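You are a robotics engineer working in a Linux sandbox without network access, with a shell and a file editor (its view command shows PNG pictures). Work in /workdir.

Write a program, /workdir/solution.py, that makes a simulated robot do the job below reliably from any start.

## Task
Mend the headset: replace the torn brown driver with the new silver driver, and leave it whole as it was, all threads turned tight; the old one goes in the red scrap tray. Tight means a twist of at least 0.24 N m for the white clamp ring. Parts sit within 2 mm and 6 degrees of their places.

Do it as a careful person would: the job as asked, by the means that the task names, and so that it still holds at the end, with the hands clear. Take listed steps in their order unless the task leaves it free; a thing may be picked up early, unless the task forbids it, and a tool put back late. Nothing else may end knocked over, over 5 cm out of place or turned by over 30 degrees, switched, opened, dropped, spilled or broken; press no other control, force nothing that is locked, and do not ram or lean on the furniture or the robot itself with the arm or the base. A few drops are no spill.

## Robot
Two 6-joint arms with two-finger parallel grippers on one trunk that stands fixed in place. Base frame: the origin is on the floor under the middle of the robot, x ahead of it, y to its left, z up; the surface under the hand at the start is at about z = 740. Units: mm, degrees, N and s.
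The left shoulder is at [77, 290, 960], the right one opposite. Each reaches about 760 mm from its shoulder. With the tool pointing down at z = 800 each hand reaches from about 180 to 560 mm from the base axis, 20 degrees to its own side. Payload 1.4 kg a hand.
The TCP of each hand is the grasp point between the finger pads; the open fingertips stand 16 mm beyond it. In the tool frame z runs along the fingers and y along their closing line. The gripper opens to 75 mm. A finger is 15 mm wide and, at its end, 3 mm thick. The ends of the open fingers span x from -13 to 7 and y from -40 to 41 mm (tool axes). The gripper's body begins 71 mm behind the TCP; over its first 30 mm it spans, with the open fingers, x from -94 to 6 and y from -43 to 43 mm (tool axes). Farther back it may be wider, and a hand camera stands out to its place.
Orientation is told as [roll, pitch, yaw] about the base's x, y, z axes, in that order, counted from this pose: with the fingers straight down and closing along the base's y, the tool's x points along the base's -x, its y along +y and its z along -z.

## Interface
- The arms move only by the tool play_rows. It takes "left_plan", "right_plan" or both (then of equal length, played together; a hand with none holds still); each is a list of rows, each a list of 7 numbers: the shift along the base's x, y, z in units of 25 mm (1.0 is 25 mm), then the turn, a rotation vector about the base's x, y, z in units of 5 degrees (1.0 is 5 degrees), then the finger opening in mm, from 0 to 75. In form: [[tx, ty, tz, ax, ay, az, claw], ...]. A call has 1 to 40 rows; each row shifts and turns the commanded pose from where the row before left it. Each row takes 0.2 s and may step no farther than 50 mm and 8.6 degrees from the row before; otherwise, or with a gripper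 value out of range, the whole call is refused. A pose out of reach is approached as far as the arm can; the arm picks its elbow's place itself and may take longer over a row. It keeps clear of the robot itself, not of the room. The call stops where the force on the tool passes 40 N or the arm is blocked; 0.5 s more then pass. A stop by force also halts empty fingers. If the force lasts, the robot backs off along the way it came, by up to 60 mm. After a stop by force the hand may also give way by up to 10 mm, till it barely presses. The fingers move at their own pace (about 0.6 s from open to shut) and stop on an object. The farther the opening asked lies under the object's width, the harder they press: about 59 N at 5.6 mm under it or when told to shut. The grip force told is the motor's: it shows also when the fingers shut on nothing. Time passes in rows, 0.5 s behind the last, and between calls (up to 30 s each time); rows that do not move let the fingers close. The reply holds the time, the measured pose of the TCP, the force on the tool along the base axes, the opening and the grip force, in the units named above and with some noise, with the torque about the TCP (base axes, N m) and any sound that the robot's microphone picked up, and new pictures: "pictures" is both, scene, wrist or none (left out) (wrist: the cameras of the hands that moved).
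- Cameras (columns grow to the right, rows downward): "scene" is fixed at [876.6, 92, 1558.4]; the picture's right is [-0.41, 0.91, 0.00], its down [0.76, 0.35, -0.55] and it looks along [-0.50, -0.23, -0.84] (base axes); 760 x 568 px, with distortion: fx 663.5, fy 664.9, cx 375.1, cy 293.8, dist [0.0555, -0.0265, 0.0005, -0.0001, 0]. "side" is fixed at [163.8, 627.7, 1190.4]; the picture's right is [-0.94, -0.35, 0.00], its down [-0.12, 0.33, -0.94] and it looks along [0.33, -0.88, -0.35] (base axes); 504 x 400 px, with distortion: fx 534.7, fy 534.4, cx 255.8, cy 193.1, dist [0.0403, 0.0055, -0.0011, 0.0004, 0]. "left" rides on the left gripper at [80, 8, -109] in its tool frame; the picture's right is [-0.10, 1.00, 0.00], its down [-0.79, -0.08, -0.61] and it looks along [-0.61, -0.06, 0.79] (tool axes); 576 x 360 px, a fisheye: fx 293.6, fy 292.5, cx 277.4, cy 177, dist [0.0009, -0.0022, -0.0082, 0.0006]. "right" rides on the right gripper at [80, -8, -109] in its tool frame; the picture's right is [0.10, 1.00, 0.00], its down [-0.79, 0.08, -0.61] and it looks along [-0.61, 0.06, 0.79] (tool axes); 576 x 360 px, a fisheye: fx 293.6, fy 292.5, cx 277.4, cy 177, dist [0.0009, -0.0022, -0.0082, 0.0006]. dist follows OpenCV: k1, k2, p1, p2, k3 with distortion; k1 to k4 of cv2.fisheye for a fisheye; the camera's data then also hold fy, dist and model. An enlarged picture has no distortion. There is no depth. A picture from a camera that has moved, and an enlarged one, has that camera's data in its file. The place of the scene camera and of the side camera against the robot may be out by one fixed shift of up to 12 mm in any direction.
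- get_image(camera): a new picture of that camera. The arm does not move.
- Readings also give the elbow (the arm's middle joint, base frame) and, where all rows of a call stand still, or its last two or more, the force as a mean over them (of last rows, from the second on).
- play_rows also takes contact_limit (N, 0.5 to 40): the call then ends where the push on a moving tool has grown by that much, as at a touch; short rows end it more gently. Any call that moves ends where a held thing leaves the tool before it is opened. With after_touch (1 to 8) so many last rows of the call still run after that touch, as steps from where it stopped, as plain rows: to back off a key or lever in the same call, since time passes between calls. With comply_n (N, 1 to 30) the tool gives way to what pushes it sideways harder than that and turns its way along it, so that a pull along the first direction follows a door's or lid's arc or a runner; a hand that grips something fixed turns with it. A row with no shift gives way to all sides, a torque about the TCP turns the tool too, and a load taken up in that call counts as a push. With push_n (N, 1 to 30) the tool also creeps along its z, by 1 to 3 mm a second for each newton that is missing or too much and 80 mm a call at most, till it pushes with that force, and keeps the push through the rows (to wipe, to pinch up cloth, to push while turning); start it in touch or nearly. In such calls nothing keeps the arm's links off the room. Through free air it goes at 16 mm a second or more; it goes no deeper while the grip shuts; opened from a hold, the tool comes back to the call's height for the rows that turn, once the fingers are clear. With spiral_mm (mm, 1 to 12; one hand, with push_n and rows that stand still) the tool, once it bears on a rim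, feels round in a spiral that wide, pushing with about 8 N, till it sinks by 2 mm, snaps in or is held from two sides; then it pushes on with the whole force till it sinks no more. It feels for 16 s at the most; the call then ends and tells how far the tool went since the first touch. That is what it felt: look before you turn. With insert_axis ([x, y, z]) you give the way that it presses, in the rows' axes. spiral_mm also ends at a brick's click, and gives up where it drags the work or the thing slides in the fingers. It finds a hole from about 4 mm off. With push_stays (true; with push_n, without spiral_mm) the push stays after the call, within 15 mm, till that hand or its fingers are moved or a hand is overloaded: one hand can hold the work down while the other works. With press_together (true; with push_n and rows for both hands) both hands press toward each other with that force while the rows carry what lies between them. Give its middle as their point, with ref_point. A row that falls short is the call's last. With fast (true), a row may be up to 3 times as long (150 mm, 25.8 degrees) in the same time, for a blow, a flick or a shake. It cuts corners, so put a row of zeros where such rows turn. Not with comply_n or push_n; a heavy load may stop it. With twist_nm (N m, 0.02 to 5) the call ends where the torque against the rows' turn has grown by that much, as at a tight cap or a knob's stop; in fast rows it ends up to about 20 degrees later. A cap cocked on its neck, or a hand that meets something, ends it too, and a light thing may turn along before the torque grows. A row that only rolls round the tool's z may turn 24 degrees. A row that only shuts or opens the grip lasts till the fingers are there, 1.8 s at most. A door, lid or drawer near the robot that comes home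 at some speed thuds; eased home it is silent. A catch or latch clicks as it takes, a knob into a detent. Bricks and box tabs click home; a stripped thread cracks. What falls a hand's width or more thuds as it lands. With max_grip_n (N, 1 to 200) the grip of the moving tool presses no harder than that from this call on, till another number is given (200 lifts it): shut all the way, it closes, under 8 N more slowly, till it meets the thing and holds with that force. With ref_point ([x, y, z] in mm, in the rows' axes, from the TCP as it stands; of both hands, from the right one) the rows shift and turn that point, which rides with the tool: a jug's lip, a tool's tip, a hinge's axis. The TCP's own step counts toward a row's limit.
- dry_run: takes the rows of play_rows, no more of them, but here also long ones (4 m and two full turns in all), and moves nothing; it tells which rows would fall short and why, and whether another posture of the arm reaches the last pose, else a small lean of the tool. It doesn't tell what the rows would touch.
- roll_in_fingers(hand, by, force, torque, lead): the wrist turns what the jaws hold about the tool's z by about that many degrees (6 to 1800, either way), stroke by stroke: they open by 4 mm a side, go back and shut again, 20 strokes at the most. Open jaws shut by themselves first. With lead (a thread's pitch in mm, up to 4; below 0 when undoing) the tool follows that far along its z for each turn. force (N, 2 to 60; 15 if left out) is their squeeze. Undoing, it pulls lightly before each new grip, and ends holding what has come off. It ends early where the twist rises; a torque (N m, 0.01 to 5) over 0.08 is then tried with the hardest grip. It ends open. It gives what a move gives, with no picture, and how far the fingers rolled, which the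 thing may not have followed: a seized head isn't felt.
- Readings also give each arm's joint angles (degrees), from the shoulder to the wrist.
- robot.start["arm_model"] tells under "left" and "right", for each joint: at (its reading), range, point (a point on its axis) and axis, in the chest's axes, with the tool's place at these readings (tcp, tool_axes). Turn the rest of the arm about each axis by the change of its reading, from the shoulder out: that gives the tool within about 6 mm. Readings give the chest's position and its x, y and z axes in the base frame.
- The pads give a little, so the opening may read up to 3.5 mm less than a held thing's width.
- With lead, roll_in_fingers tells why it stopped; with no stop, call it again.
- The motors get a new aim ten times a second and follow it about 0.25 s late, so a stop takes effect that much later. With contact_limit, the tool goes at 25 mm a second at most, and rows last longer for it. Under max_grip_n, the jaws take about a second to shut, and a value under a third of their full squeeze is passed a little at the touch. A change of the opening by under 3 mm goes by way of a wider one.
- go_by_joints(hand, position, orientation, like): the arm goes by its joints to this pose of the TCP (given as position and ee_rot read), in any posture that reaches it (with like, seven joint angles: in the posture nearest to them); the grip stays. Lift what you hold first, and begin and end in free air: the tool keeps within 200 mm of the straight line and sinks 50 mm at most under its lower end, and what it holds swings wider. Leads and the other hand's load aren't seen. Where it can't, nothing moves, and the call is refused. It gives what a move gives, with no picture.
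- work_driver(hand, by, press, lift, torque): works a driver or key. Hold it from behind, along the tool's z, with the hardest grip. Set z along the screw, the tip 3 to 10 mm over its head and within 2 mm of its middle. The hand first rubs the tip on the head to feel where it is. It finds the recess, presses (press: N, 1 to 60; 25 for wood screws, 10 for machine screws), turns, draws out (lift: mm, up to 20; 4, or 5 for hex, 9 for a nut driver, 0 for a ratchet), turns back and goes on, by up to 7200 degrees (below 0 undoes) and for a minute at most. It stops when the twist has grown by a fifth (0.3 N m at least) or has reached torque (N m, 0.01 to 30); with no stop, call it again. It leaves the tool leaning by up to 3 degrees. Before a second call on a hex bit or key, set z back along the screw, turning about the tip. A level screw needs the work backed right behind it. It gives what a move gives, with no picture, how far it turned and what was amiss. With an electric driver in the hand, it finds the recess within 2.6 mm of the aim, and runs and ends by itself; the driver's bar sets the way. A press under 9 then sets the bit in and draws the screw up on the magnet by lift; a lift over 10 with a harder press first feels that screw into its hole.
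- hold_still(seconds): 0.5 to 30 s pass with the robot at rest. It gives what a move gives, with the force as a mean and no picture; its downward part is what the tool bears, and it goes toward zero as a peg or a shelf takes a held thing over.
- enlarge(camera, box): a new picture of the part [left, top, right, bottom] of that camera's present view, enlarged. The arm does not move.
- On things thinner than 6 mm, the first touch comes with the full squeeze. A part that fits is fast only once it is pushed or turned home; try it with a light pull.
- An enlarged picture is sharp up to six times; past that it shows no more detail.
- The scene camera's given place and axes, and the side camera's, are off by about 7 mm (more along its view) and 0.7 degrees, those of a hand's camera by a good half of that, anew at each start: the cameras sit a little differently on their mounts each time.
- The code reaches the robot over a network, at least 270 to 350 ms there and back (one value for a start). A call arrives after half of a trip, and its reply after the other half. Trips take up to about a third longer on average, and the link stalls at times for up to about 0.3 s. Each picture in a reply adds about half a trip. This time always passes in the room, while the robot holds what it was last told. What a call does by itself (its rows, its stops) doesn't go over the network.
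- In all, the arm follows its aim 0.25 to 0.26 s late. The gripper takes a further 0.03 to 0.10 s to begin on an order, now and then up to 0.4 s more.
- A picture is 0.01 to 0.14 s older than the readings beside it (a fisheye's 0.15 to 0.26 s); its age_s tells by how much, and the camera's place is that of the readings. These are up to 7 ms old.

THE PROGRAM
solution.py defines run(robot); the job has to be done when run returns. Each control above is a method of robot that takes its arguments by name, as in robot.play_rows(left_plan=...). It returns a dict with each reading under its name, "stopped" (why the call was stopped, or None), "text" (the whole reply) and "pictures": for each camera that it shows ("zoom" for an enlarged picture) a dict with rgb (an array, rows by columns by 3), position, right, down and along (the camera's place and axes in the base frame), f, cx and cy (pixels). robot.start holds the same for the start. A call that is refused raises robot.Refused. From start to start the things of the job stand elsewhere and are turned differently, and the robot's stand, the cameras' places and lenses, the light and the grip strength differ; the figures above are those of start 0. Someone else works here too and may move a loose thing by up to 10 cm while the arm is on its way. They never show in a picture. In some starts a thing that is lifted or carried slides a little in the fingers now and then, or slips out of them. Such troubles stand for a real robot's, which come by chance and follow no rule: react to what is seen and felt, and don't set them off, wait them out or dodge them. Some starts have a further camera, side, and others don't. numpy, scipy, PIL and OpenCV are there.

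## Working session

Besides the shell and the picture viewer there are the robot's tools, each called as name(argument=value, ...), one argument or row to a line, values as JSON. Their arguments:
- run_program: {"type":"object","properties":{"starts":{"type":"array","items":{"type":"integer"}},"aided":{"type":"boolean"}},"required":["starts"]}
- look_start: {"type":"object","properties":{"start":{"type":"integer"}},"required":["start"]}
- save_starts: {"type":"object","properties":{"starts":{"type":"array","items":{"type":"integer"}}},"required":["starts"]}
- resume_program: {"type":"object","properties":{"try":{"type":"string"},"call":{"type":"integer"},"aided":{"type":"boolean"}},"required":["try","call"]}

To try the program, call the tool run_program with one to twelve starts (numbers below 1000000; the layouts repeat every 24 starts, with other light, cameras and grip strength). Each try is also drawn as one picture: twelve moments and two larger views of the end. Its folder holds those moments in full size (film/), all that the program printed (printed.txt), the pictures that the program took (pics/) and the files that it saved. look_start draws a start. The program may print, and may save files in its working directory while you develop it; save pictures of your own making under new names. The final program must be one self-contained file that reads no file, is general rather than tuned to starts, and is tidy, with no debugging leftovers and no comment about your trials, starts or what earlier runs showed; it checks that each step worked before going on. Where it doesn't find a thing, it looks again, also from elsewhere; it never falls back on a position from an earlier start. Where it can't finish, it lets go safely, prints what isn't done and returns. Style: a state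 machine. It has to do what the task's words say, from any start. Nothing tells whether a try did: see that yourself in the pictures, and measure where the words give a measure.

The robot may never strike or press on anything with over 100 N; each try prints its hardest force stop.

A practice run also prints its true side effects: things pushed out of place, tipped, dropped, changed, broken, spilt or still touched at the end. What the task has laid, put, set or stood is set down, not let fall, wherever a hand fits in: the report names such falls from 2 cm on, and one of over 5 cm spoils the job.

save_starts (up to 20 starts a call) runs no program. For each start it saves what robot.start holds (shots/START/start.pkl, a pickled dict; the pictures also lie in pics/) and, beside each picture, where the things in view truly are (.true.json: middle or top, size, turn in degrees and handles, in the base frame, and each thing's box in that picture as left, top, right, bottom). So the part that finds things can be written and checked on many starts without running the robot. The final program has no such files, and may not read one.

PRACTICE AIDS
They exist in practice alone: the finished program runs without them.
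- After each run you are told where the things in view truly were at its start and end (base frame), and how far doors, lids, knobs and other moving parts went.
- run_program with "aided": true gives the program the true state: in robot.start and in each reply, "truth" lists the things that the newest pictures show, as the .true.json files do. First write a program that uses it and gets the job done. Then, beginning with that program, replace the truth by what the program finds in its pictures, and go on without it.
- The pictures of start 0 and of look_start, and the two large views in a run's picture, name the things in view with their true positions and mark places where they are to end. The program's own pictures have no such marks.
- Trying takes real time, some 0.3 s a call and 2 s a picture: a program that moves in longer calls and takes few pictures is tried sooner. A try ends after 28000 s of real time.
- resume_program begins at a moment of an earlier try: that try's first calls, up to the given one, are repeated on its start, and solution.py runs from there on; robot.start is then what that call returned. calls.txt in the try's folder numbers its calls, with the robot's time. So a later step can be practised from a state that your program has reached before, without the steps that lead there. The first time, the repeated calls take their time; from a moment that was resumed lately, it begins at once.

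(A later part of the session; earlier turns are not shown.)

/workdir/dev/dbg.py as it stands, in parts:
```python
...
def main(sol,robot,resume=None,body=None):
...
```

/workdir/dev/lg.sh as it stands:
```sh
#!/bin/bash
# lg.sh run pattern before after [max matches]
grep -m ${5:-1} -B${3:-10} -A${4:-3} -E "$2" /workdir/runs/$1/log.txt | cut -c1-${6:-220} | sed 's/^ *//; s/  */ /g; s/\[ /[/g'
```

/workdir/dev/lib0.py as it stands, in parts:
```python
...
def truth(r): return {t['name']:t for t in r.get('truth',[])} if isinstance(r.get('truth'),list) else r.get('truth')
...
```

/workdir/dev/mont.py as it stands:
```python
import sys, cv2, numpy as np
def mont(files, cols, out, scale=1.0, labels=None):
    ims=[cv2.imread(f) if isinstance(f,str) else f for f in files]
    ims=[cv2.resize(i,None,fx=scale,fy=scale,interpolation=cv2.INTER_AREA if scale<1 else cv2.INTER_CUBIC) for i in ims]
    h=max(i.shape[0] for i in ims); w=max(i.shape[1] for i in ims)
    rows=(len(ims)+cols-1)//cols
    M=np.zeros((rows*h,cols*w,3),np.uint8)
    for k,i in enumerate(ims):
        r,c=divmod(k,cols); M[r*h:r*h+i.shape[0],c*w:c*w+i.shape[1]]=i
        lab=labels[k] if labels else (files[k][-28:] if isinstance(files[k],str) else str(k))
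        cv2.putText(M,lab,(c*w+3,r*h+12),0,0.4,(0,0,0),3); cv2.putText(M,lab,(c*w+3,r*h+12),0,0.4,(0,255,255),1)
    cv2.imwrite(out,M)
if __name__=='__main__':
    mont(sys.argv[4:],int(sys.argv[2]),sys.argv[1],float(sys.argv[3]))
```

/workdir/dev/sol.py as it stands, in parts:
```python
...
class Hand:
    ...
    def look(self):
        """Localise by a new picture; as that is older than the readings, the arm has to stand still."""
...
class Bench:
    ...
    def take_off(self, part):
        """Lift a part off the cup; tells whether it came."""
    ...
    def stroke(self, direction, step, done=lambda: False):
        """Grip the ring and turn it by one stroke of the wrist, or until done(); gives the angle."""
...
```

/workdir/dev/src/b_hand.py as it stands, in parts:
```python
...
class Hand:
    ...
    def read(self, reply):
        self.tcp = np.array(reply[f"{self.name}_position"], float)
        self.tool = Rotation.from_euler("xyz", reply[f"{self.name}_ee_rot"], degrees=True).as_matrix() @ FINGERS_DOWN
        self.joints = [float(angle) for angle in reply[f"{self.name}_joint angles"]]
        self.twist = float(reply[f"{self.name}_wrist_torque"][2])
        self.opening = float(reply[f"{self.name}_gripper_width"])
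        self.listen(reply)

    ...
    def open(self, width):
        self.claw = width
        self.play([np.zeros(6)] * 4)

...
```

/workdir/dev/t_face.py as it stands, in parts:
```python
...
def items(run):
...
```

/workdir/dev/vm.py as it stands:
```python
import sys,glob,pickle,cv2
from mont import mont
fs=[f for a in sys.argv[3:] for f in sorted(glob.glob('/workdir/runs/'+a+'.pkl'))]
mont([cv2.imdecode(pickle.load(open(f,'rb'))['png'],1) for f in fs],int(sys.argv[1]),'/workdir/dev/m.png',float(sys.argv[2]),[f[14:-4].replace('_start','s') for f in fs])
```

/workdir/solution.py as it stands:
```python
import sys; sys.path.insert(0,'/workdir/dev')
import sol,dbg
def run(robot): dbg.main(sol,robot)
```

run_program(
  starts=[208,216,217,218,219,220,221,222,223,224,225,232],
)

```text
start 208: the program ran to its end; ended at 1475 s after 1105 calls; force stops 0; side effects: none; picture: runs/070_start208/film.png
truly, at the start (base frame, mm): new silver driver middle [636.0, -190.0, 760.0], turned 117.0 degrees; copper grille middle [547.0, 95.0, 789.0], turned -90.0 degrees; white clamp ring middle [547.0, 95.0, 787.0], turned -90.0 degrees; grey ear pad middle [547.0, 95.0, 793.0], turned -90.0 degrees; torn brown driver middle [547.0, 95.0, 783.0], turned -90.0 degrees; scrap top [472.0, -158.0, 756.0], turned 10.0 degrees; red scrap tray middle [472.0, -158.0, 763.0], turned 10.0 degrees; one-ear headset middle [487.0, 97.0, 768.0], turned -90.0 degrees; teal work board middle [485.0, 65.0, 756.0], turned -90.0 degrees
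truly, at the end (base frame, mm): new silver driver middle [549.0, 93.0, 783.0], turned 174.0 degrees; copper grille middle [548.0, 93.0, 789.0], turned -98.0 degrees; white clamp ring middle [549.0, 93.0, 786.0], turned -2.0 degrees; grey ear pad middle [549.0, 93.0, 793.0], turned -89.0 degrees; torn brown driver middle [473.0, -159.0, 764.0], turned -126.0 degrees; scrap top [472.0, -158.0, 756.0], turned 10.0 degrees; red scrap tray middle [472.0, -158.0, 763.0], turned 10.0 degrees; one-ear headset middle [489.0, 97.0, 768.0], turned -92.0 degrees; teal work board middle [485.0, 65.0, 756.0], turned -90.0 degrees
get bearings
loosen pad
take pad off
unscrew ring
take ring off
take grille off
take old driver out
scrap old driver
check tray
fit new driver
fit grille
set ring on
tighten ring
fit pad
The headset is mended.

start 216: the program ran to its end; ended at 1198 s after 874 calls; force stops 0; side effects: none; picture: runs/070_start216/film.png
truly, at the start (base frame, mm): new silver driver middle [424.0, -84.0, 760.0], turned -74.0 degrees; copper grille middle [497.0, 95.0, 789.0], turned -90.0 degrees; white clamp ring middle [497.0, 95.0, 787.0], turned -90.0 degrees; grey ear pad middle [497.0, 95.0, 793.0], turned -90.0 degrees; torn brown driver middle [497.0, 95.0, 783.0], turned -90.0 degrees; scrap top [395.0, -215.0, 756.0], turned -90.0 degrees; red scrap tray middle [395.0, -215.0, 763.0], turned -90.0 degrees; one-ear headset middle [437.0, 98.0, 768.0], turned -90.0 degrees; teal work board middle [435.0, 65.0, 756.0], turned -90.0 degrees
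truly, at the end (base frame, mm): new silver driver middle [496.0, 95.0, 783.0], turned -56.0 degrees; copper grille middle [496.0, 95.0, 789.0], turned -96.0 degrees; white clamp ring middle [497.0, 95.0, 786.0], turned -61.0 degrees; grey ear pad middle [497.0, 95.0, 793.0], turned -89.0 degrees; torn brown driver middle [397.0, -215.0, 764.0], turned -131.0 degrees; scrap top [395.0, -215.0, 756.0], turned -90.0 degrees; red scrap tray middle [395.0, -215.0, 763.0], turned -90.0 degrees; one-ear headset middle [437.0, 98.0, 768.0], turned -91.0 degrees; teal work board middle [435.0, 65.0, 756.0], turned -90.0 degrees
get bearings
loosen pad
take pad off
unscrew ring
take ring off
take grille off
take old driver out
scrap old driver
check tray
fit new driver
fit grille
set ring on
tighten ring
fit pad
The headset is mended.

start 217: the program ran to its end; ended at 1283 s after 961 calls; force stops 0; side effects: none; picture: runs/070_start217/film.png
truly, at the start (base frame, mm): new silver driver middle [484.0, -186.0, 760.0], turned 64.0 degrees; copper grille middle [497.0, 95.0, 789.0], turned -90.0 degrees; white clamp ring middle [497.0, 95.0, 787.0], turned -90.0 degrees; grey ear pad middle [497.0, 95.0, 793.0], turned -90.0 degrees; torn brown driver middle [497.0, 95.0, 783.0], turned -90.0 degrees; scrap top [395.0, -215.0, 756.0], turned -90.0 degrees; red scrap tray middle [395.0, -215.0, 763.0], turned -90.0 degrees; one-ear headset middle [437.0, 98.0, 768.0], turned -90.0 degrees; teal work board middle [435.0, 65.0, 756.0], turned -90.0 degrees
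truly, at the end (base frame, mm): new silver driver middle [495.0, 95.0, 783.0], turned 86.0 degrees; copper grille middle [495.0, 95.0, 789.0], turned -91.0 degrees; white clamp ring middle [496.0, 95.0, 786.0], turned -72.0 degrees; grey ear pad middle [496.0, 95.0, 793.0], turned -91.0 degrees; torn brown driver middle [398.0, -216.0, 764.0], turned -129.0 degrees; scrap top [395.0, -215.0, 756.0], turned -90.0 degrees; red scrap tray middle [395.0, -215.0, 763.0], turned -90.0 degrees; one-ear headset middle [436.0, 98.0, 768.0], turned -91.0 degrees; teal work board middle [435.0, 65.0, 756.0], turned -90.0 degrees
get bearings
loosen pad
take pad off
unscrew ring
take ring off
take grille off
take old driver out
scrap old driver
check tray
fit new driver
fit grille
set ring on
  setback: the clamp ring no longer lies where it did
recover
set ring on
tighten ring
fit pad
The headset is mended.

start 218: the program ran to its end; ended at 1286 s after 970 calls; force stops 0; side effects: none; picture: runs/070_start218/film.png
truly, at the start (base frame, mm): new silver driver middle [624.0, -74.0, 760.0], turned 151.0 degrees; copper grille middle [426.0, 136.0, 789.0], turned -45.0 degrees; white clamp ring middle [426.0, 136.0, 787.0], turned -45.0 degrees; grey ear pad middle [426.0, 136.0, 793.0], turned -45.0 degrees; torn brown driver middle [426.0, 136.0, 783.0], turned -45.0 degrees; scrap top [573.0, -156.0, 756.0], turned -45.0 degrees; one-ear headset middle [382.0, 95.0, 768.0], turned -45.0 degrees; teal work board middle [403.0, 71.0, 756.0], turned -45.0 degrees; red scrap tray middle [573.0, -156.0, 763.0], turned -45.0 degrees
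truly, at the end (base frame, mm): new silver driver middle [427.0, 135.0, 783.0], turned -178.0 degrees; copper grille middle [426.0, 135.0, 789.0], turned -90.0 degrees; white clamp ring middle [427.0, 135.0, 786.0], turned -12.0 degrees; grey ear pad middle [427.0, 135.0, 793.0], turned -44.0 degrees; torn brown driver middle [575.0, -154.0, 764.0], turned -87.0 degrees; scrap top [573.0, -156.0, 756.0], turned -45.0 degrees; one-ear headset middle [382.0, 96.0, 768.0], turned -46.0 degrees; teal work board middle [403.0, 71.0, 756.0], turned -45.0 degrees; red scrap tray middle [573.0, -156.0, 763.0], turned -45.0 degrees
get bearings
loosen pad
take pad off
unscrew ring
take ring off
take grille off
take old driver out
scrap old driver
check tray
fit new driver
fit grille
set ring on
tighten ring
fit pad
The headset is mended.

start 219: the program ran to its end; ended at 1385 s after 1030 calls; force stops 0; side effects: none; picture: runs/070_start219/film.png
truly, at the start (base frame, mm): new silver driver middle [506.0, 17.0, 760.0], turned 38.0 degrees; copper grille middle [547.0, 195.0, 789.0], turned -90.0 degrees; white clamp ring middle [547.0, 195.0, 787.0], turned -90.0 degrees; grey ear pad middle [547.0, 195.0, 793.0], turned -90.0 degrees; torn brown driver middle [547.0, 195.0, 783.0], turned -90.0 degrees; scrap top [445.0, -115.0, 756.0], turned -90.0 degrees; red scrap tray middle [445.0, -115.0, 763.0], turned -90.0 degrees; one-ear headset middle [487.0, 198.0, 768.0], turned -90.0 degrees; teal work board middle [485.0, 165.0, 756.0], turned -90.0 degrees
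truly, at the end (base frame, mm): new silver driver middle [548.0, 194.0, 783.0], turned 3.0 degrees; copper grille middle [548.0, 193.0, 789.0], turned -97.0 degrees; white clamp ring middle [548.0, 194.0, 786.0], turned -59.0 degrees; grey ear pad middle [548.0, 194.0, 793.0], turned -90.0 degrees; torn brown driver middle [448.0, -116.0, 764.0], turned -140.0 degrees; scrap top [445.0, -115.0, 756.0], turned -90.0 degrees; red scrap tray middle [445.0, -115.0, 763.0], turned -90.0 degrees; one-ear headset middle [489.0, 198.0, 768.0], turned -92.0 degrees; teal work board middle [485.0, 165.0, 756.0], turned -90.0 degrees
get bearings
loosen pad
take pad off
unscrew ring
take ring off
take grille off
take old driver out
scrap old driver
check tray
fit new driver
  setback: the fingers sit too deep or too high on the driver
recover
fit new driver
  setback: the new driver does not sit level in the fingers
recover
fit new driver
  setback: the new driver did not sit in its place
recover
fit new driver
fit grille
set ring on
tighten ring
fit pad
The headset is mended.

start 220: the program ran to its end; ended at 1378 s after 1012 calls; force stops 0; side effects: none; picture: runs/070_start220/film.png
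truly, at the start (base frame, mm): new silver driver middle [503.0, -7.0, 760.0], turned 123.0 degrees; copper grille middle [447.0, 195.0, 789.0], turned -90.0 degrees; white clamp ring middle [447.0, 195.0, 787.0], turned -90.0 degrees; grey ear pad middle [447.0, 195.0, 793.0], turned -90.0 degrees; torn brown driver middle [447.0, 195.0, 783.0], turned -90.0 degrees; scrap top [495.0, -107.0, 756.0], turned 7.0 degrees; red scrap tray middle [495.0, -107.0, 763.0], turned 7.0 degrees; teal work board middle [385.0, 165.0, 756.0], turned -90.0 degrees; one-ear headset middle [387.0, 198.0, 768.0], turned -90.0 degrees
truly, at the end (base frame, mm): new silver driver middle [445.0, 195.0, 783.0], turned 120.0 degrees; copper grille middle [444.0, 196.0, 789.0], turned -94.0 degrees; white clamp ring middle [445.0, 195.0, 786.0], turned -60.0 degrees; grey ear pad middle [445.0, 195.0, 793.0], turned -91.0 degrees; torn brown driver middle [495.0, -108.0, 764.0], turned -134.0 degrees; scrap top [495.0, -107.0, 756.0], turned 7.0 degrees; one-ear headset middle [385.0, 199.0, 768.0], turned -91.0 degrees; red scrap tray middle [495.0, -107.0, 763.0], turned 7.0 degrees; teal work board middle [385.0, 165.0, 756.0], turned -90.0 degrees
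get bearings
loosen pad
take pad off
unscrew ring
take ring off
take grille off
take old driver out
scrap old driver
check tray
fit new driver
  setback: the fingers sit too deep or too high on the driver
recover
fit new driver
  setback: the new driver did not sit in its place
recover
fit new driver
fit grille
set ring on
tighten ring
fit pad
The headset is mended.

start 221: the program ran to its end; ended at 1269 s after 967 calls; force stops 0; side effects: none; picture: runs/070_start221/film.png
truly, at the start (base frame, mm): new silver driver middle [582.0, 148.0, 760.0], turned 102.0 degrees; copper grille middle [497.0, 145.0, 789.0], turned -90.0 degrees; white clamp ring middle [497.0, 145.0, 787.0], turned -90.0 degrees; grey ear pad middle [497.0, 145.0, 793.0], turned -90.0 degrees; torn brown driver middle [497.0, 145.0, 783.0], turned -90.0 degrees; scrap top [395.0, -165.0, 756.0], turned -90.0 degrees; one-ear headset middle [437.0, 147.0, 768.0], turned -90.0 degrees; teal work board middle [435.0, 115.0, 756.0], turned -90.0 degrees; red scrap tray middle [395.0, -165.0, 763.0], turned -90.0 degrees
truly, at the end (base frame, mm): new silver driver middle [496.0, 145.0, 783.0], turned 137.0 degrees; copper grille middle [495.0, 145.0, 789.0], turned -91.0 degrees; white clamp ring middle [496.0, 145.0, 786.0], turned -57.0 degrees; grey ear pad middle [496.0, 145.0, 793.0], turned -88.0 degrees; torn brown driver middle [399.0, -167.0, 764.0], turned -144.0 degrees; scrap top [395.0, -165.0, 756.0], turned -90.0 degrees; red scrap tray middle [395.0, -165.0, 763.0], turned -90.0 degrees; one-ear headset middle [437.0, 148.0, 768.0], turned -91.0 degrees; teal work board middle [435.0, 115.0, 756.0], turned -90.0 degrees
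get bearings
loosen pad
take pad off
unscrew ring
take ring off
take grille off
take old driver out
scrap old driver
check tray
fit new driver
fit grille
set ring on
tighten ring
fit pad
The headset is mended.

start 222: the program ran to its end; ended at 1318 s after 961 calls; force stops 0; side effects: none; picture: runs/070_start222/film.png
truly, at the start (base frame, mm): new silver driver middle [502.0, -94.0, 760.0], turned 55.0 degrees; copper grille middle [497.0, 195.0, 789.0], turned -90.0 degrees; white clamp ring middle [497.0, 195.0, 787.0], turned -90.0 degrees; grey ear pad middle [497.0, 195.0, 793.0], turned -90.0 degrees; torn brown driver middle [497.0, 195.0, 783.0], turned -90.0 degrees; scrap top [395.0, -115.0, 756.0], turned -90.0 degrees; one-ear headset middle [437.0, 198.0, 768.0], turned -90.0 degrees; teal work board middle [435.0, 165.0, 756.0], turned -90.0 degrees; red scrap tray middle [395.0, -115.0, 763.0], turned -90.0 degrees; headset leaflet middle [751.0, 102.0, 873.0], turned -99.0 degrees
truly, at the end (base frame, mm): new silver driver middle [496.0, 195.0, 783.0], turned 47.0 degrees; copper grille middle [496.0, 195.0, 789.0], turned -95.0 degrees; white clamp ring middle [497.0, 195.0, 786.0], turned -59.0 degrees; grey ear pad middle [497.0, 195.0, 793.0], turned -88.0 degrees; torn brown driver middle [399.0, -115.0, 764.0], turned -139.0 degrees; scrap top [395.0, -115.0, 756.0], turned -90.0 degrees; red scrap tray middle [395.0, -115.0, 763.0], turned -90.0 degrees; one-ear headset middle [437.0, 198.0, 768.0], turned -91.0 degrees; teal work board middle [435.0, 165.0, 756.0], turned -90.0 degrees
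get bearings
loosen pad
take pad off
unscrew ring
take ring off
take grille off
take old driver out
scrap old driver
check tray
fit new driver
fit grille
set ring on
tighten ring
fit pad
The headset is mended.

start 223: the program ran to its end; ended at 1152 s after 887 calls; force stops 0; side effects: none; picture: runs/070_start223/film.png
truly, at the start (base frame, mm): new silver driver middle [525.0, 12.0, 760.0], turned -110.0 degrees; copper grille middle [497.0, 195.0, 789.0], turned -90.0 degrees; white clamp ring middle [497.0, 195.0, 787.0], turned -90.0 degrees; grey ear pad middle [497.0, 195.0, 793.0], turned -90.0 degrees; torn brown driver middle [497.0, 195.0, 783.0], turned -90.0 degrees; scrap top [422.0, -57.0, 756.0], turned -179.0 degrees; one-ear headset middle [437.0, 198.0, 768.0], turned -90.0 degrees; teal work board middle [435.0, 165.0, 756.0], turned -90.0 degrees; red scrap tray middle [422.0, -57.0, 763.0], turned -179.0 degrees; headset leaflet middle [743.0, 149.0, 873.0], turned -97.0 degrees
truly, at the end (base frame, mm): new silver driver middle [496.0, 195.0, 783.0], turned -105.0 degrees; copper grille middle [496.0, 195.0, 789.0], turned -96.0 degrees; white clamp ring middle [496.0, 195.0, 786.0], turned -58.0 degrees; grey ear pad middle [496.0, 195.0, 793.0], turned -89.0 degrees; torn brown driver middle [423.0, -56.0, 764.0], turned -136.0 degrees; scrap top [422.0, -57.0, 756.0], turned -179.0 degrees; red scrap tray middle [422.0, -57.0, 763.0], turned -179.0 degrees; one-ear headset middle [437.0, 198.0, 768.0], turned -91.0 degrees; teal work board middle [435.0, 165.0, 756.0], turned -90.0 degrees
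get bearings
loosen pad
take pad off
unscrew ring
take ring off
take grille off
take old driver out
scrap old driver
check tray
fit new driver
fit grille
set ring on
tighten ring
fit pad
The headset is mended.

start 224: the program ran to its end; ended at 1241 s after 869 calls; force stops 0; side effects: none; picture: runs/070_start224/film.png
truly, at the start (base frame, mm): new silver driver middle [425.0, -32.0, 760.0], turned 88.0 degrees; copper grille middle [447.0, 145.0, 789.0], turned -90.0 degrees; white clamp ring middle [447.0, 145.0, 787.0], turned -90.0 degrees; grey ear pad middle [447.0, 145.0, 793.0], turned -90.0 degrees; torn brown driver middle [447.0, 145.0, 783.0], turned -90.0 degrees; scrap top [345.0, -165.0, 756.0], turned -90.0 degrees; one-ear headset middle [387.0, 147.0, 768.0], turned -90.0 degrees; red scrap tray middle [345.0, -165.0, 763.0], turned -90.0 degrees; teal work board middle [385.0, 115.0, 756.0], turned -90.0 degrees; headset leaflet middle [682.0, 179.0, 873.0], turned -92.0 degrees
truly, at the end (base frame, mm): new silver driver middle [445.0, 145.0, 783.0], turned 103.0 degrees; copper grille middle [444.0, 145.0, 789.0], turned -98.0 degrees; white clamp ring middle [445.0, 145.0, 786.0], turned -70.0 degrees; grey ear pad middle [445.0, 145.0, 793.0], turned -92.0 degrees; torn brown driver middle [347.0, -166.0, 764.0], turned -132.0 degrees; scrap top [345.0, -165.0, 756.0], turned -90.0 degrees; red scrap tray middle [345.0, -165.0, 763.0], turned -90.0 degrees; one-ear headset middle [385.0, 148.0, 768.0], turned -91.0 degrees; teal work board middle [385.0, 115.0, 756.0], turned -90.0 degrees
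get bearings
loosen pad
take pad off
unscrew ring
take ring off
take grille off
take old driver out
scrap old driver
check tray
fit new driver
fit grille
set ring on
tighten ring
fit pad
The headset is mended.

start 225: the program ran to its end; ended at 1303 s after 967 calls; force stops 0; side effects: none; picture: runs/070_start225/film.png
truly, at the start (base frame, mm): new silver driver middle [617.0, -34.0, 760.0], turned 136.0 degrees; copper grille middle [547.0, 195.0, 789.0], turned -90.0 degrees; white clamp ring middle [547.0, 195.0, 787.0], turned -90.0 degrees; grey ear pad middle [547.0, 195.0, 793.0], turned -90.0 degrees; torn brown driver middle [547.0, 195.0, 783.0], turned -90.0 degrees; scrap top [470.0, -50.0, 756.0], turned 36.0 degrees; one-ear headset middle [487.0, 197.0, 768.0], turned -90.0 degrees; teal work board middle [485.0, 165.0, 756.0], turned -90.0 degrees; red scrap tray middle [470.0, -50.0, 763.0], turned 36.0 degrees
truly, at the end (base frame, mm): new silver driver middle [548.0, 194.0, 783.0], turned 162.0 degrees; copper grille middle [548.0, 194.0, 789.0], turned -93.0 degrees; white clamp ring middle [548.0, 194.0, 786.0], turned -51.0 degrees; grey ear pad middle [548.0, 194.0, 793.0], turned -88.0 degrees; torn brown driver middle [471.0, -50.0, 764.0], turned -132.0 degrees; scrap top [470.0, -50.0, 756.0], turned 36.0 degrees; red scrap tray middle [470.0, -50.0, 763.0], turned 36.0 degrees; one-ear headset middle [489.0, 198.0, 768.0], turned -91.0 degrees; teal work board middle [485.0, 165.0, 756.0], turned -90.0 degrees
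get bearings
loosen pad
take pad off
unscrew ring
take ring off
take grille off
take old driver out
scrap old driver
check tray
fit new driver
fit grille
set ring on
tighten ring
fit pad
The headset is mended.

start 232: the program ran to its end; ended at 1695 s after 1265 calls; force stops 0; side effects: none; picture: runs/070_start232/film.png
truly, at the start (base frame, mm): new silver driver middle [636.0, -190.0, 760.0], turned 117.0 degrees; copper grille middle [547.0, 95.0, 789.0], turned -90.0 degrees; white clamp ring middle [547.0, 95.0, 787.0], turned -90.0 degrees; grey ear pad middle [547.0, 95.0, 793.0], turned -90.0 degrees; torn brown driver middle [547.0, 95.0, 783.0], turned -90.0 degrees; scrap top [472.0, -158.0, 756.0], turned 10.0 degrees; red scrap tray middle [472.0, -158.0, 763.0], turned 10.0 degrees; one-ear headset middle [487.0, 98.0, 768.0], turned -90.0 degrees; teal work board middle [485.0, 65.0, 756.0], turned -90.0 degrees
truly, at the end (base frame, mm): new silver driver middle [636.0, -190.0, 760.0], turned 117.0 degrees; copper grille middle [548.0, 93.0, 789.0], turned -94.0 degrees; white clamp ring middle [548.0, 94.0, 790.0], turned -69.0 degrees; grey ear pad middle [402.0, 172.0, 767.0], turned -87.0 degrees; torn brown driver middle [548.0, 94.0, 783.0], turned -93.0 degrees; scrap top [472.0, -158.0, 756.0], turned 10.0 degrees; red scrap tray middle [472.0, -158.0, 763.0], turned 10.0 degrees; one-ear headset middle [489.0, 96.0, 768.0], turned -90.0 degrees; teal work board middle [486.0, 65.0, 756.0], turned -90.0 degrees
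get bearings
loosen pad
take pad off
loosen pad
take pad off
unscrew ring
take ring off
unscrew ring
take ring off
unscrew ring
take ring off
unscrew ring
take ring off
unscrew ring
  setback: the left arm was stopped: stopped in row 1 (left hand): the held thing left the tool; the commanded pose is now the measured one
recover
unscrew ring
take ring off
unscrew ring
take ring off
unscrew ring
  setback: the left arm was stopped: stopped in row 1 (left hand): the held thing left the tool; the commanded pose is now the measured one
recover
unscrew ring
take ring off
unscrew ring
take ring off
Giving up at: unscrew ring
Not done: take the torn driver out; put the torn driver in the tray; fit the new driver; fit the grille; tighten the clamp ring; fit the ear pad
```

```bash
cd /workdir/dev; cp sol.py ../solution.py; ./lg.sh 070_start232 '== take_ring_off' 0 20 3 170
```

```text
== take_ring_off at call 383, t=556.9, real 18:59:56
[387] look l tip=[65.9 33.2 71.4] rpy=[0.9 -22.3 -23.3] jump=[2.1 3.5 0.9] n=[101] w=66.3
cup [60.5 30.6 0.1]
fit clamp ring: guess=[60.5 30.6 43. ] top=[60.8 30.6 45.7] at_h=[63.3 29.2 43. ] lean=0.9 q=0.76
[392] descend () {'above': 17} ok=True steps=3 tip-goal=[-0.2 1. 15. ]
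[393] look l tip=[62.6 32. 52.9] rpy=[0. -21.8 -23.3] jump=[0.6 1.2 0.2] n=[82] w=66.3
cup [60.5 30.7 0. ]
fit clamp ring: guess=[60.5 30.7 43. ] top=[60.7 30.7 45.7] at_h=[63.7 29.2 43. ] lean=0.8 q=0.81
[395] descend () {'above': 11.5} ok=True steps=1 tip-goal=[1. 1. 13.]
[401] descend () {'stall': 3} ok=True steps=6 tip-goal=[0.4 0.1 -1. ]
[403] shut 30 w=52.6 moved=[-0.2 -0.6 -0.4] lag=[2.2 0.2 2.1]
[404] look l tip=[61.5 30.6 35.4] rpy=[-0.2 -21.7 -23.4] jump=[0.1 0.8 -0. ] n=[78] w=52.6
fit clamp ring: guess=[60.7 30.7 45.7] top=[60.8 31.1 46.2] at_h=[61.6 30.8 45.7] lean=2.2 q=0.64
[411] look l tip=[60.1 30.7 39.8] rpy=[-0.1 -21.1 -23.4] jump=[-0.3 0.3 -0.4] n=[78] w=52.6
cup [59.6 31. 4.1]
[446] descend () {'stall': 20} ok=True steps=34 tip-goal=[1.2 -0.4 0.6]
unscrew ring
== unscrew_ring at call 450, t=633.6, real 19:01:22
[454] look l tip=[61.4 24.3 68.5] rpy=[1.1 -28.9 -73.3] jump=[-1.4 -6. 0.4] n=[76] w=65.6
cup [61.5 30.2 0.3]
fit clamp ring: guess=[61.5 30.2 43. ] top=[61.6 30.2 46.1] at_h=[62.7 26.3 43. ] lean=0.6 q=0.78
--
== take_ring_off at call 499, t=707.4, real 19:02:19
[503] look l tip=[68.7 34.2 70.8] rpy=[1. -22.4 -23.5] jump=[2.7 4.8 1.6] n=[100] w=65.7
cup [60.5 30.7 0.1]
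fit clamp ring: guess=[60.5 30.7 43. ] top=[60.9 30.6 45.6] at_h=[63.3 29.3 43. ] lean=1.0 q=0.74
[509] descend () {'above': 17} ok=True steps=3 tip-goal=[0.5 -0.1 17.6]
[510] look l tip=[64. 31.2 55.5] rpy=[0. -22.3 -22.9] jump=[1.2 1.4 0.4] n=[84] w=65.7
cup [60.5 30.5 -0.1]
fit clamp ring: guess=[60.5 30.5 43. ] top=[60.6 30.5 45.6] at_h=[63.5 29. 43. ] lean=0.8 q=0.80
[513] descend () {'above': 11.5} ok=True steps=2 tip-goal=[0.5 0.5 11. ]
[518] descend () {'stall': 3} ok=True steps=5 tip-goal=[-0. -0.1 0.2]
[520] shut 30 w=52.5 moved=[0.2 0.8 -0.2] lag=[4.3 2.2 3.4]
[521] look l tip=[61.8 30. 37.8] rpy=[0.2 -22.3 -22.9] jump=[-0.3 -0.3 0. ] n=[81] w=52.5
fit clamp ring: guess=[60.6 30.5 45.6] top=[60.6 30.7 46.1] at_h=[61.1 30.5 45.6] lean=2.5 q=0.64
[528] look l tip=[60.4 30. 41.4] rpy=[0.2 -21.8 -22.9] jump=[-0.2 0.1 -0.2] n=[82] w=52.5
cup [59.1 30.5 3.5]
[558] descend () {'stall': 20} ok=False steps=29 tip-goal=[1.1 -0.6 1.2]
unscrew ring
== unscrew_ring at call 562, t=779.3, real 19:03:44
[565] look l tip=[61.3 22.9 67.9] rpy=[0.7 -29.1 -53.6] jump=[-0.8 -4.8 -0.3] n=[64] w=66.7
cup [62.3 29.3 -0.2]
fit clamp ring: guess=[62.3 29.3 43. ] top=[62.4 29.3 45.6] at_h=[64.4 26.5 43. ] lean=0.4 q=0.79
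--
== take_ring_off at call 610, t=849.1, real 19:04:59
[614] look l tip=[66.2 33.3 70.8] rpy=[0.4 -22.7 -2.9] jump=[0.6 3.5 2.5] n=[110] w=65.6
cup [60.3 30.4 0.2]
fit clamp ring: guess=[60.3 30.4 43. ] top=[60.5 30.4 45.9] at_h=[63.6 30. 43. ] lean=1.0 q=0.81
[620] descend () {'above': 17} ok=True steps=3 tip-goal=[0.5 0.2 18.3]
[621] look l tip=[63.5 32.2 56.1] rpy=[-0.1 -22.3 -3. ] jump=[1.1 1.5 0.1] n=[100] w=65.6
cup [60.2 30.5 0.1]
fit clamp ring: guess=[60.2 30.5 43. ] top=[60.4 30.5 45.9] at_h=[63.9 30.1 43. ] lean=0.9 q=0.81
[624] descend () {'above': 11.5} ok=True steps=2 tip-goal=[0.5 2.1 10.8]
[629] descend () {'stall': 3} ok=True steps=5 tip-goal=[-1.3 0.1 -1.2]
[631] shut 30 w=52.8 moved=[0.3 -0.8 -0.4] lag=[2.8 0.9 3.2]
[632] look l tip=[61. 30.4 36.7] rpy=[-0.2 -21.9 -3. ] jump=[0.2 0.8 0.2] n=[86] w=52.8
fit clamp ring: guess=[60.4 30.5 45.9] top=[59.6 30.6 47.3] at_h=[61.8 30.3 45.9] lean=2.2 q=0.77
[640] look l tip=[59.3 30.8 42.2] rpy=[0.1 -21.2 -3.1] jump=[-0.7 0.1 -0.6] n=[87] w=52.8
cup [59.1 30.6 5.2]
[674] descend () {'stall': 20} ok=True steps=33 tip-goal=[1.2 0.3 0.4]
unscrew ring
== unscrew_ring at call 678, t=926.5, real 19:06:24
[682] look l tip=[59.7 23.5 66.3] rpy=[0.3 -29.1 -53.3] jump=[-0.7 -5.7 -1.4] n=[52] w=65.9
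[682] relook x2
cup [62.5 29.5 -0.2]
```

```bash
cd /workdir/dev; grep -E 'stroke|== |cup \[|shut|STOPPED|HEARD' ../runs/070_start232/log.txt | sed -n '8,140p' | sed 's/  */ /g' | cut -c1-130 | awk '/cup \[/{n=split($0,a," "); v=a[n]; gsub(/\]/,"",v); if (v=="") v=a[n-1]; if (v+0<1) next} {print}'; grep -l 'take ring off' ../runs/0[56]*_start*/log.txt | xargs grep -c '^take ring off' | grep -v ':1$'
```

```text
 == loosen_pad at call 93, t=123.5, real 18:52:30
 [112] shut 200 w=27.1 moved=[ 0.9 -0.1 -0. ] lag=[ 2.2 0.9 25.6]
 [113] HEARD 'pop'
 == take_pad_off at call 117, t=159.9, real 18:53:20
 [139] shut 25 w=18.4 moved=[-1.1 0.2 -0.5] lag=[-0.8 -1.3 2.9]
 == unscrew_ring at call 177, t=232.8, real 18:54:44
 [195] shut 40 w=52.3 moved=[ 1.3 0.4 -0.1] lag=[0.9 0.5 2.5]
 [201] stroke 1 angle=79 twists=[-0.05]
 [219] shut 40 w=52.5 moved=[-0.5 -0.4 -0.3] lag=[ 1.4 -1.6 3.3]
 [225] stroke 1 angle=79 twists=[-0.06]
 [242] shut 40 w=52.3 moved=[0.4 0. 0.7] lag=[-0.9 -1.4 3.8]
 [248] stroke 1 angle=99 twists=[-0.09]
 [264] shut 40 w=53.1 moved=[ 0.8 0.6 -0.6] lag=[ 1.2 -0.9 2.5]
 [270] stroke 1 angle=98 twists=[-0.05]
 [287] shut 40 w=51.9 moved=[-0.3 0.2 0.1] lag=[ 0.1 -1.7 3.6]
 [293] stroke 1 angle=99 twists=[-0.1]
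 [308] shut 40 w=52.4 moved=[ 1. -0.2 1. ] lag=[ 0.1 -1.5 3.5]
 [314] stroke 1 angle=99 twists=[-0.07]
 [330] shut 40 w=53.2 moved=[ 0.3 0.2 -0.2] lag=[ 0.1 -1.4 3. ]
 [336] stroke 1 angle=98 twists=[-0.08]
 [354] shut 40 w=53.3 moved=[-1.7 0.4 -0.2] lag=[ 0. -1.7 4.2]
 [360] stroke 1 angle=99 twists=[-0.06]
 [376] shut 40 w=53.1 moved=[-0.5 0.4 -0.4] lag=[ 0.1 -1.2 2.7]
 [378] STOPPED stopped in row 17 (left hand): the held thing left the tool; the commanded pose is now the measured one
 [383] stroke 1 angle=102 twists=[]
 == take_ring_off at call 383, t=556.9, real 18:59:56
 [403] shut 30 w=52.6 moved=[-0.2 -0.6 -0.4] lag=[2.2 0.2 2.1]
 cup [59.6 31. 4.1]
 == unscrew_ring at call 450, t=633.6, real 19:01:22
 [468] shut 40 w=51.7 moved=[1.1 0.3 0. ] lag=[ 2. -0.6 2.6]
 [470] STOPPED stopped in row 17 (left hand): the held thing left the tool; the commanded pose is now the measured one
 [475] stroke 1 angle=91 twists=[]
 [492] shut 40 w=52.7 moved=[ 0.8 -0. 0.6] lag=[ 1.3 -0. 3.6]
 [494] STOPPED stopped in row 14 (left hand): the held thing left the tool; the commanded pose is now the measured one
 [499] stroke 1 angle=69 twists=[]
 == take_ring_off at call 499, t=707.4, real 19:02:19
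 [520] shut 30 w=52.5 moved=[ 0.2 0.8 -0.2] lag=[4.3 2.2 3.4]
 cup [59.1 30.5 3.5]
 == unscrew_ring at call 562, t=779.3, real 19:03:44
 [580] shut 40 w=52.8 moved=[-0.7 -0. -0.5] lag=[ 2. -0.9 1.8]
 [586] stroke 1 angle=58 twists=[-0.63]
 [603] shut 40 w=53.3 moved=[-0.8 0.6 -1.8] lag=[ 1.6 -0.6 1. ]
 [605] STOPPED stopped in row 11 (left hand): the held thing left the tool; the commanded pose is now the measured one
 [606] STOPPED stopped (left hand): the held thing left the tool; the commanded pose is now the measured one
 [610] stroke 1 angle=61 twists=[]
 == take_ring_off at call 610, t=849.1, real 19:04:59
 [631] shut 30 w=52.8 moved=[ 0.3 -0.8 -0.4] lag=[2.8 0.9 3.2]
 cup [59.1 30.6 5.2]
 == unscrew_ring at call 678, t=926.5, real 19:06:24
 [696] shut 40 w=53.1 moved=[ 0.2 -0.3 0.2] lag=[ 0.8 -1.2 2.9]
 [702] stroke 1 angle=58 twists=[-0.49]
 [718] shut 40 w=52.9 moved=[-0.9 -0.7 -0.1] lag=[ 3.5 -1.4 3. ]
 [720] STOPPED stopped in row 10 (left hand): the held thing left the tool; the commanded pose is now the measured one
 [721] STOPPED stopped (left hand): the held thing left the tool; the commanded pose is now the measured one
 [725] stroke 1 angle=61 twists=[]
 == take_ring_off at call 725, t=995.2, real 19:07:21
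 [745] shut 30 w=52.8 moved=[-0.4 -0.2 -0.3] lag=[3.6 0.9 3.5]
 cup [59.2 30.8 4.1]
 == unscrew_ring at call 788, t=1068.6, real 19:08:45
 [805] shut 40 w=52.2 moved=[0.5 0.5 0. ] lag=[ 1.4 -1.2 2.8]
 [811] stroke 1 angle=77 twists=[0.02]
 [828] shut 40 w=53.2 moved=[-0.3 -0.1 -0.3] lag=[ 3.1 -1.3 3.1]
 [831] STOPPED stopped in row 1 (left hand): the held thing left the tool; the commanded pose is now the measured one
 == recover at call 832, t=1133.7, real 19:09:44
 == unscrew_ring at call 836, t=1140.1, real 19:09:48
 [854] shut 40 w=51.9 moved=[ 0.4 1.2 -0.5] lag=[4.4 2.1 2.4]
 [856] STOPPED stopped in row 14 (left hand): the held thing left the tool; the commanded pose is now the measured one
 [857] STOPPED stopped (left hand): the held thing left the tool; the commanded pose is now the measured one
 [861] stroke 1 angle=83 twists=[]
 == take_ring_off at call 861, t=1178.0, real 19:10:19
 [876] shut 30 w=52.7 moved=[ 0.2 -0.5 -0.1] lag=[-0.4 2.3 1.6]
 cup [59.4 31.1 4.4]
 == unscrew_ring at call 915, t=1240.7, real 19:11:27
 [933] shut 40 w=53.0 moved=[ 0.4 -0.1 -1.1] lag=[2.9 0.4 2. ]
 [935] STOPPED stopped in row 17 (left hand): the held thing left the tool; the commanded pose is now the measured one
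 [936] STOPPED stopped (left hand): the held thing left the tool; the commanded pose is now the measured one
 [940] stroke 1 angle=96 twists=[]
 [958] shut 40 w=51.9 moved=[-1. 0.5 -0.3] lag=[1.5 0.8 3.1]
 [960] STOPPED stopped in row 14 (left hand): the held thing left the tool; the commanded pose is now the measured one
 [965] stroke 1 angle=77 twists=[]
 == take_ring_off at call 965, t=1316.6, real 19:12:27
 [986] shut 30 w=52.9 moved=[-0.7 0.9 -0.5] lag=[0.9 1.7 3.1]
 cup [59.2 30.7 4.2]
 == unscrew_ring at call 1040, t=1402.1, real 19:13:50
 [1057] shut 40 w=52.7 moved=[-0.2 0.2 -0.1] lag=[1.3 0.1 4. ]
 [1060] STOPPED stopped in row 1 (left hand): the held thing left the tool; the commanded pose is now the measured one
 == recover at call 1061, t=1430.3, real 19:14:11
 == unscrew_ring at call 1065, t=1436.8, real 19:14:14
 [1081] shut 40 w=52.9 moved=[ 0.4 0.4 -0.2] lag=[-1.6 0.3 0.9]
 [1087] stroke 1 angle=58 twists=[-0.63]
 [1103] shut 40 w=52.9 moved=[-0.2 -0.2 -0.1] lag=[ 0.8 -0.6 3. ]
 [1109] stroke 1 angle=58 twists=[-0.58]
 == take_ring_off at call 1109, t=1503.0, real 19:15:02
 [1128] shut 30 w=52.9 moved=[-2.1 -0. -0.9] lag=[0.8 1.6 3. ]
 cup [59.8 31. 3.7]
 == unscrew_ring at call 1170, t=1572.5, real 19:15:58
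```

```bash
cd /workdir/dev; python3 vm.py 4 0.6 070_start232/v0394z 070_start232/v0405z 070_start232/v0412z 070_start232/v0455z 070_start232/v0511z 070_start232/v0522z 070_start232/v0529z 070_start232/v0641z; sed -n '402,412p' ../runs/070_start232/calls.txt | cut -c1-260
```

```text
402 579.2 s play_rows
403 582.4 s play_rows
404 583.5 s play_rows
405 584.1 s enlarge
406 585.3 s play_rows
407 586.4 s play_rows
408 587.5 s play_rows
409 588.5 s play_rows
410 589.6 s play_rows
411 590.7 s play_rows
412 591.3 s enlarge
```

View /workdir/dev/m.png

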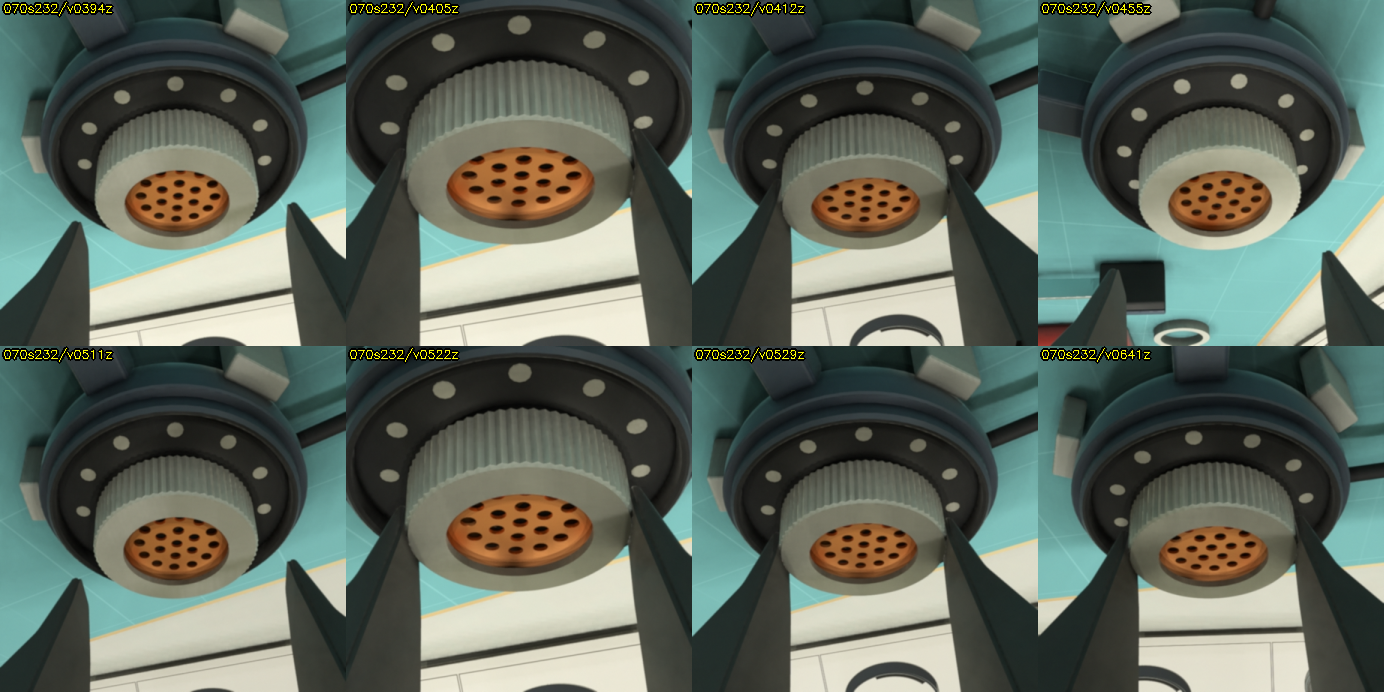

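```bash
cd /workdir/dev; python3 - <<'E'
import re,glob,numpy as np
for f in sorted(glob.glob('../runs/0[4567]*_start*/log.txt')):
    L=open(f).read(); 
    S=re.findall(r'stroke 1 angle=(\d+) twists=\[([^\]]*)\]',L)
    if not S: continue
    a=np.cumsum([int(s[0]) for s in S]); tw=[s[1] for s in S]
    odd=any(t=='' or abs(float(t.split(',')[-1]))>0.25 for t in tw); n=L.count('\ntake ring off')
    near=[int(x) for x in a if 715<x<765]
    if odd or n>1 or near: print(f.split('/')[2],'ODD' if odd else '',n,a[-4:].tolist() if not odd else a.tolist(),tw[-3:])
E
grep -n -i -E 'thread|ring' ../runs/070_start232/printed.txt | head -5; ls ../runs/070_start232 | grep -v -E '^v[0-9]' | tr '\n' ' '; grep -A1 '\[378\] STOPPED' ../runs/070_start232/log.txt | cut -c1-900
```

```text
040_start27  2 [477, 636, 795, 954] ['-0.08', '-0.01', '-0.05']
040_start29  3 [634, 793, 953, 1112] ['-0.03', '0.0', '-0.03']
043_start31  5 [318, 477, 635, 794] ['-0.06', '-0.1', '-0.11']
043_start40  3 [552, 631, 690, 769] ['-0.07', '-0.13', '-0.04']
043_start43  5 [318, 477, 636, 796] ['-0.1', '-0.08', '-0.05']
043_start46  1 [644, 683, 742, 801] ['-0.07', '0.0', '-0.06']
045_start60  2 [495, 614, 733, 852] ['-0.07', '-0.03', '-0.04']
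056_start114  1 [567, 665, 764, 863] ['-0.11', '-0.06', '-0.05']
056_start118  1 [622, 680, 739, 798] ['-0.12', '-0.04', '-0.06']
062_start138  1 [566, 644, 743, 822] ['-0.14', '-0.02', '-0.06']
062_start142  1 [621, 679, 738, 797] ['-0.09', '-0.04', '-0.03']
063_start134  1 [569, 647, 725, 804] ['-0.1', '-0.07', '-0.03']
063_start143  1 [551, 650, 749, 848] ['-0.09', '-0.09', '-0.04']
065_start160  1 [586, 665, 723, 802] ['-0.13', '-0.08', '-0.06']
066_start166  1 [660, 699, 738, 777] ['-0.12', '-0.12', '-0.11']
066_start167  1 [662, 701, 740, 779] ['-0.07', '-0.05', '-0.07']
066_start182  1 [660, 699, 738, 777] ['-0.11', '-0.02', '-0.08']
066_start184  1 [663, 701, 740, 779] ['-0.12', '-0.03', '-0.06']
068_start186  1 [644, 683, 742, 781] ['-0.13', '-0.1', '-0.05']
068_start190  1 [661, 699, 738, 777] ['-0.11', '-0.09', '-0.09']
068_start191  1 [663, 702, 741, 780] ['-0.09', '-0.1', '-0.12']
069_start208  1 [533, 632, 731, 830] ['-0.09', '-0.07', '-0.07']
069_start214  1 [604, 682, 761, 860] ['-0.13', '-0.04', '-0.03']
070_start208  1 [554, 653, 752, 851] ['-0.12', '-0.08', '-0.13']
070_start232 ODD 8 [79, 158, 257, 355, 454, 553, 651, 750, 852, 943, 1012, 1070, 1131, 1189, 1250, 1327, 1410, 1506, 1583, 1641, 1699, 1799] ['-0.63', '-0.58', '']
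1:get bearings
6:unscrew ring
7:take ring off
8:unscrew ring
9:take ring off
calls.txt film film.png job_0000_get_bearings.pk job_0014_loosen_pad.pk job_0041_take_pad_off.pk job_0093_loosen_pad.pk job_0117_take_pad_off.pk job_0177_unscrew_ring.pk job_0383_take_ring_off.pk job_0450_unscrew_ring.pk job_0499_take_ring_off.pk job_0562_unscrew_ring.pk job_0610_take_ring_off.pk job_0678_unscrew_ring.pk job_0725_take_ring_off.pk job_0788_unscrew_ring.pk job_0832_recover.pk job_0836_unscrew_ring.pk job_0861_take_ring_off.pk job_0915_unscrew_ring.pk job_0965_take_ring_off.pk job_1040_unscrew_ring.pk job_1061_recover.pk job_1065_unscrew_ring.pk job_1109_take_ring_off.pk job_1170_unscrew_ring.pk job_1194_take_ring_off.pk log.txt pics printed.txt solution.py     [378] STOPPED stopped in row 17 (left hand): the held thing left the tool; the commanded pose is now the measured one
    TEXT t: 549.6 | left_position: [572.4, 113.9, 802.5] | left_ee_rot: [5.3, -32.7, 27.0] | left_force: [-4.8, 2.9, 0.9] | left_wrist_torque: [-0.01, -0.04, 0.0] | left_gripper_width: 0.0 | left_finger_force: 39.8 | left_joint angles: [25.3, 62.1, 0.0, 52.3, 48.5, 118.8, 49.5] | left_elbow: [289.5, 193.6, 1086.4] | right_position: [298.8, -271.3, 982.7] | right_ee_rot: [1.0, -11.5, 37.8] | right_force: [0.8, 0.2, 0.7] | right_wrist_torque: [0.01, 0.0, -0.01] | right_gripper_width: 74.9 | right_finger_force: 0.1 | right_joint angles: [7.5, -7.3, 0.0, 109.9, 68.0, 83.3, -29.9] | right_elbow: [45.6, -301.0, 1221.1] | left joints allow a turn about the tool's z of: [170.0, -60.0] | chest position: [-0.1, -0.0, 959.9] | chest axes: [[1.0, 0.0, 0.0], [0.0, 1.0, 0.0], [0.0, 0.0, 1.0]] | stopped in row 17 (left hand): the held thing left the tool; the commanded pose is now the measured one
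```

```bash
cd /workdir/dev; cat > ../solution.py <<'E'
import sys; sys.path.insert(0,'/workdir/dev')
import sol,dbg
def body(job):
    def show(tag):
        job.worker.look(); t=job.robot.truth.get('white clamp ring'); print(tag,t and {k:v for k,v in t[1].items() if k not in('box','size')},job.worker.twist)
    show('begin')
    tw=[]
    def feel(): tw.append(job.worker.twist); return tw[-1]>0.5
    print(job.stroke(-1,20,feel),tw); show('in')
    for _ in range(2):
        tw.clear(); print(job.stroke(+1,20,feel),tw); show('out')
    print('came',job.take_off(sol.RING))
def run(robot): dbg.main(sol,robot,resume=('070_start232',383),body=body)
E
```

```text
(no output)
```

resume_program(
  try="070_start232",
  call=383,
  aided=true,
)

```text
start 232: the program ran to its end; ended at 710 s after 109 calls; force stops 0; side effects: hs ring is still touched; picture: runs/071_start232/film.png
truly, at the start (base frame, mm): new silver driver middle [636.0, -190.0, 760.0], turned 117.0 degrees; copper grille middle [547.0, 95.0, 789.0], turned -90.0 degrees; white clamp ring middle [547.0, 95.0, 787.0], turned -90.0 degrees; grey ear pad middle [547.0, 95.0, 793.0], turned -90.0 degrees; torn brown driver middle [547.0, 95.0, 783.0], turned -90.0 degrees; scrap top [472.0, -158.0, 756.0], turned 10.0 degrees; red scrap tray middle [472.0, -158.0, 763.0], turned 10.0 degrees; one-ear headset middle [487.0, 98.0, 768.0], turned -90.0 degrees; teal work board middle [485.0, 65.0, 756.0], turned -90.0 degrees
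truly, at the end (base frame, mm): new silver driver middle [636.0, -190.0, 760.0], turned 117.0 degrees; copper grille middle [549.0, 93.0, 789.0], turned -94.0 degrees; white clamp ring middle [551.0, 93.0, 794.0], turned 25.0 degrees; grey ear pad middle [402.0, 172.0, 767.0], turned -87.0 degrees; torn brown driver middle [549.0, 93.0, 783.0], turned -92.0 degrees; scrap top [472.0, -158.0, 756.0], turned 10.0 degrees; one-ear headset middle [489.0, 96.0, 768.0], turned -90.0 degrees; teal work board middle [485.0, 65.0, 756.0], turned -90.0 degrees; red scrap tray middle [472.0, -158.0, 763.0], turned 10.0 degrees; headset leaflet middle [818.0, 1.0, 873.0], turned -99.0 degrees
begin {'name': 'white clamp ring', 'centre': [545.0, 95.0, 790.0], 'yaw': -73.0, 'tilt': 0, 'foot_top_z': [782.0, 797.0]} 0.02
98.30116360377868 [0.1, 0.15, 0.14, 0.09, 0.08]
in {'name': 'white clamp ring', 'centre': [548.0, 93.0, 789.0], 'yaw': -171.0, 'tilt': 0, 'foot_top_z': [781.0, 797.0]} 0.02
98.5656469230862 [-0.11, -0.11, -0.12, -0.11, -0.05]
out {'name': 'white clamp ring', 'centre': [549.0, 94.0, 790.0], 'yaw': -73.0, 'tilt': 0, 'foot_top_z': [782.0, 797.0]} -0.01
98.86207998025156 [-0.1, -0.08, -0.05, -0.05, -0.08]
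out {'name': 'white clamp ring', 'centre': [549.0, 94.0, 790.0], 'yaw': 25.0, 'tilt': 0, 'foot_top_z': [782.0, 797.0]} 0.05
came True
```

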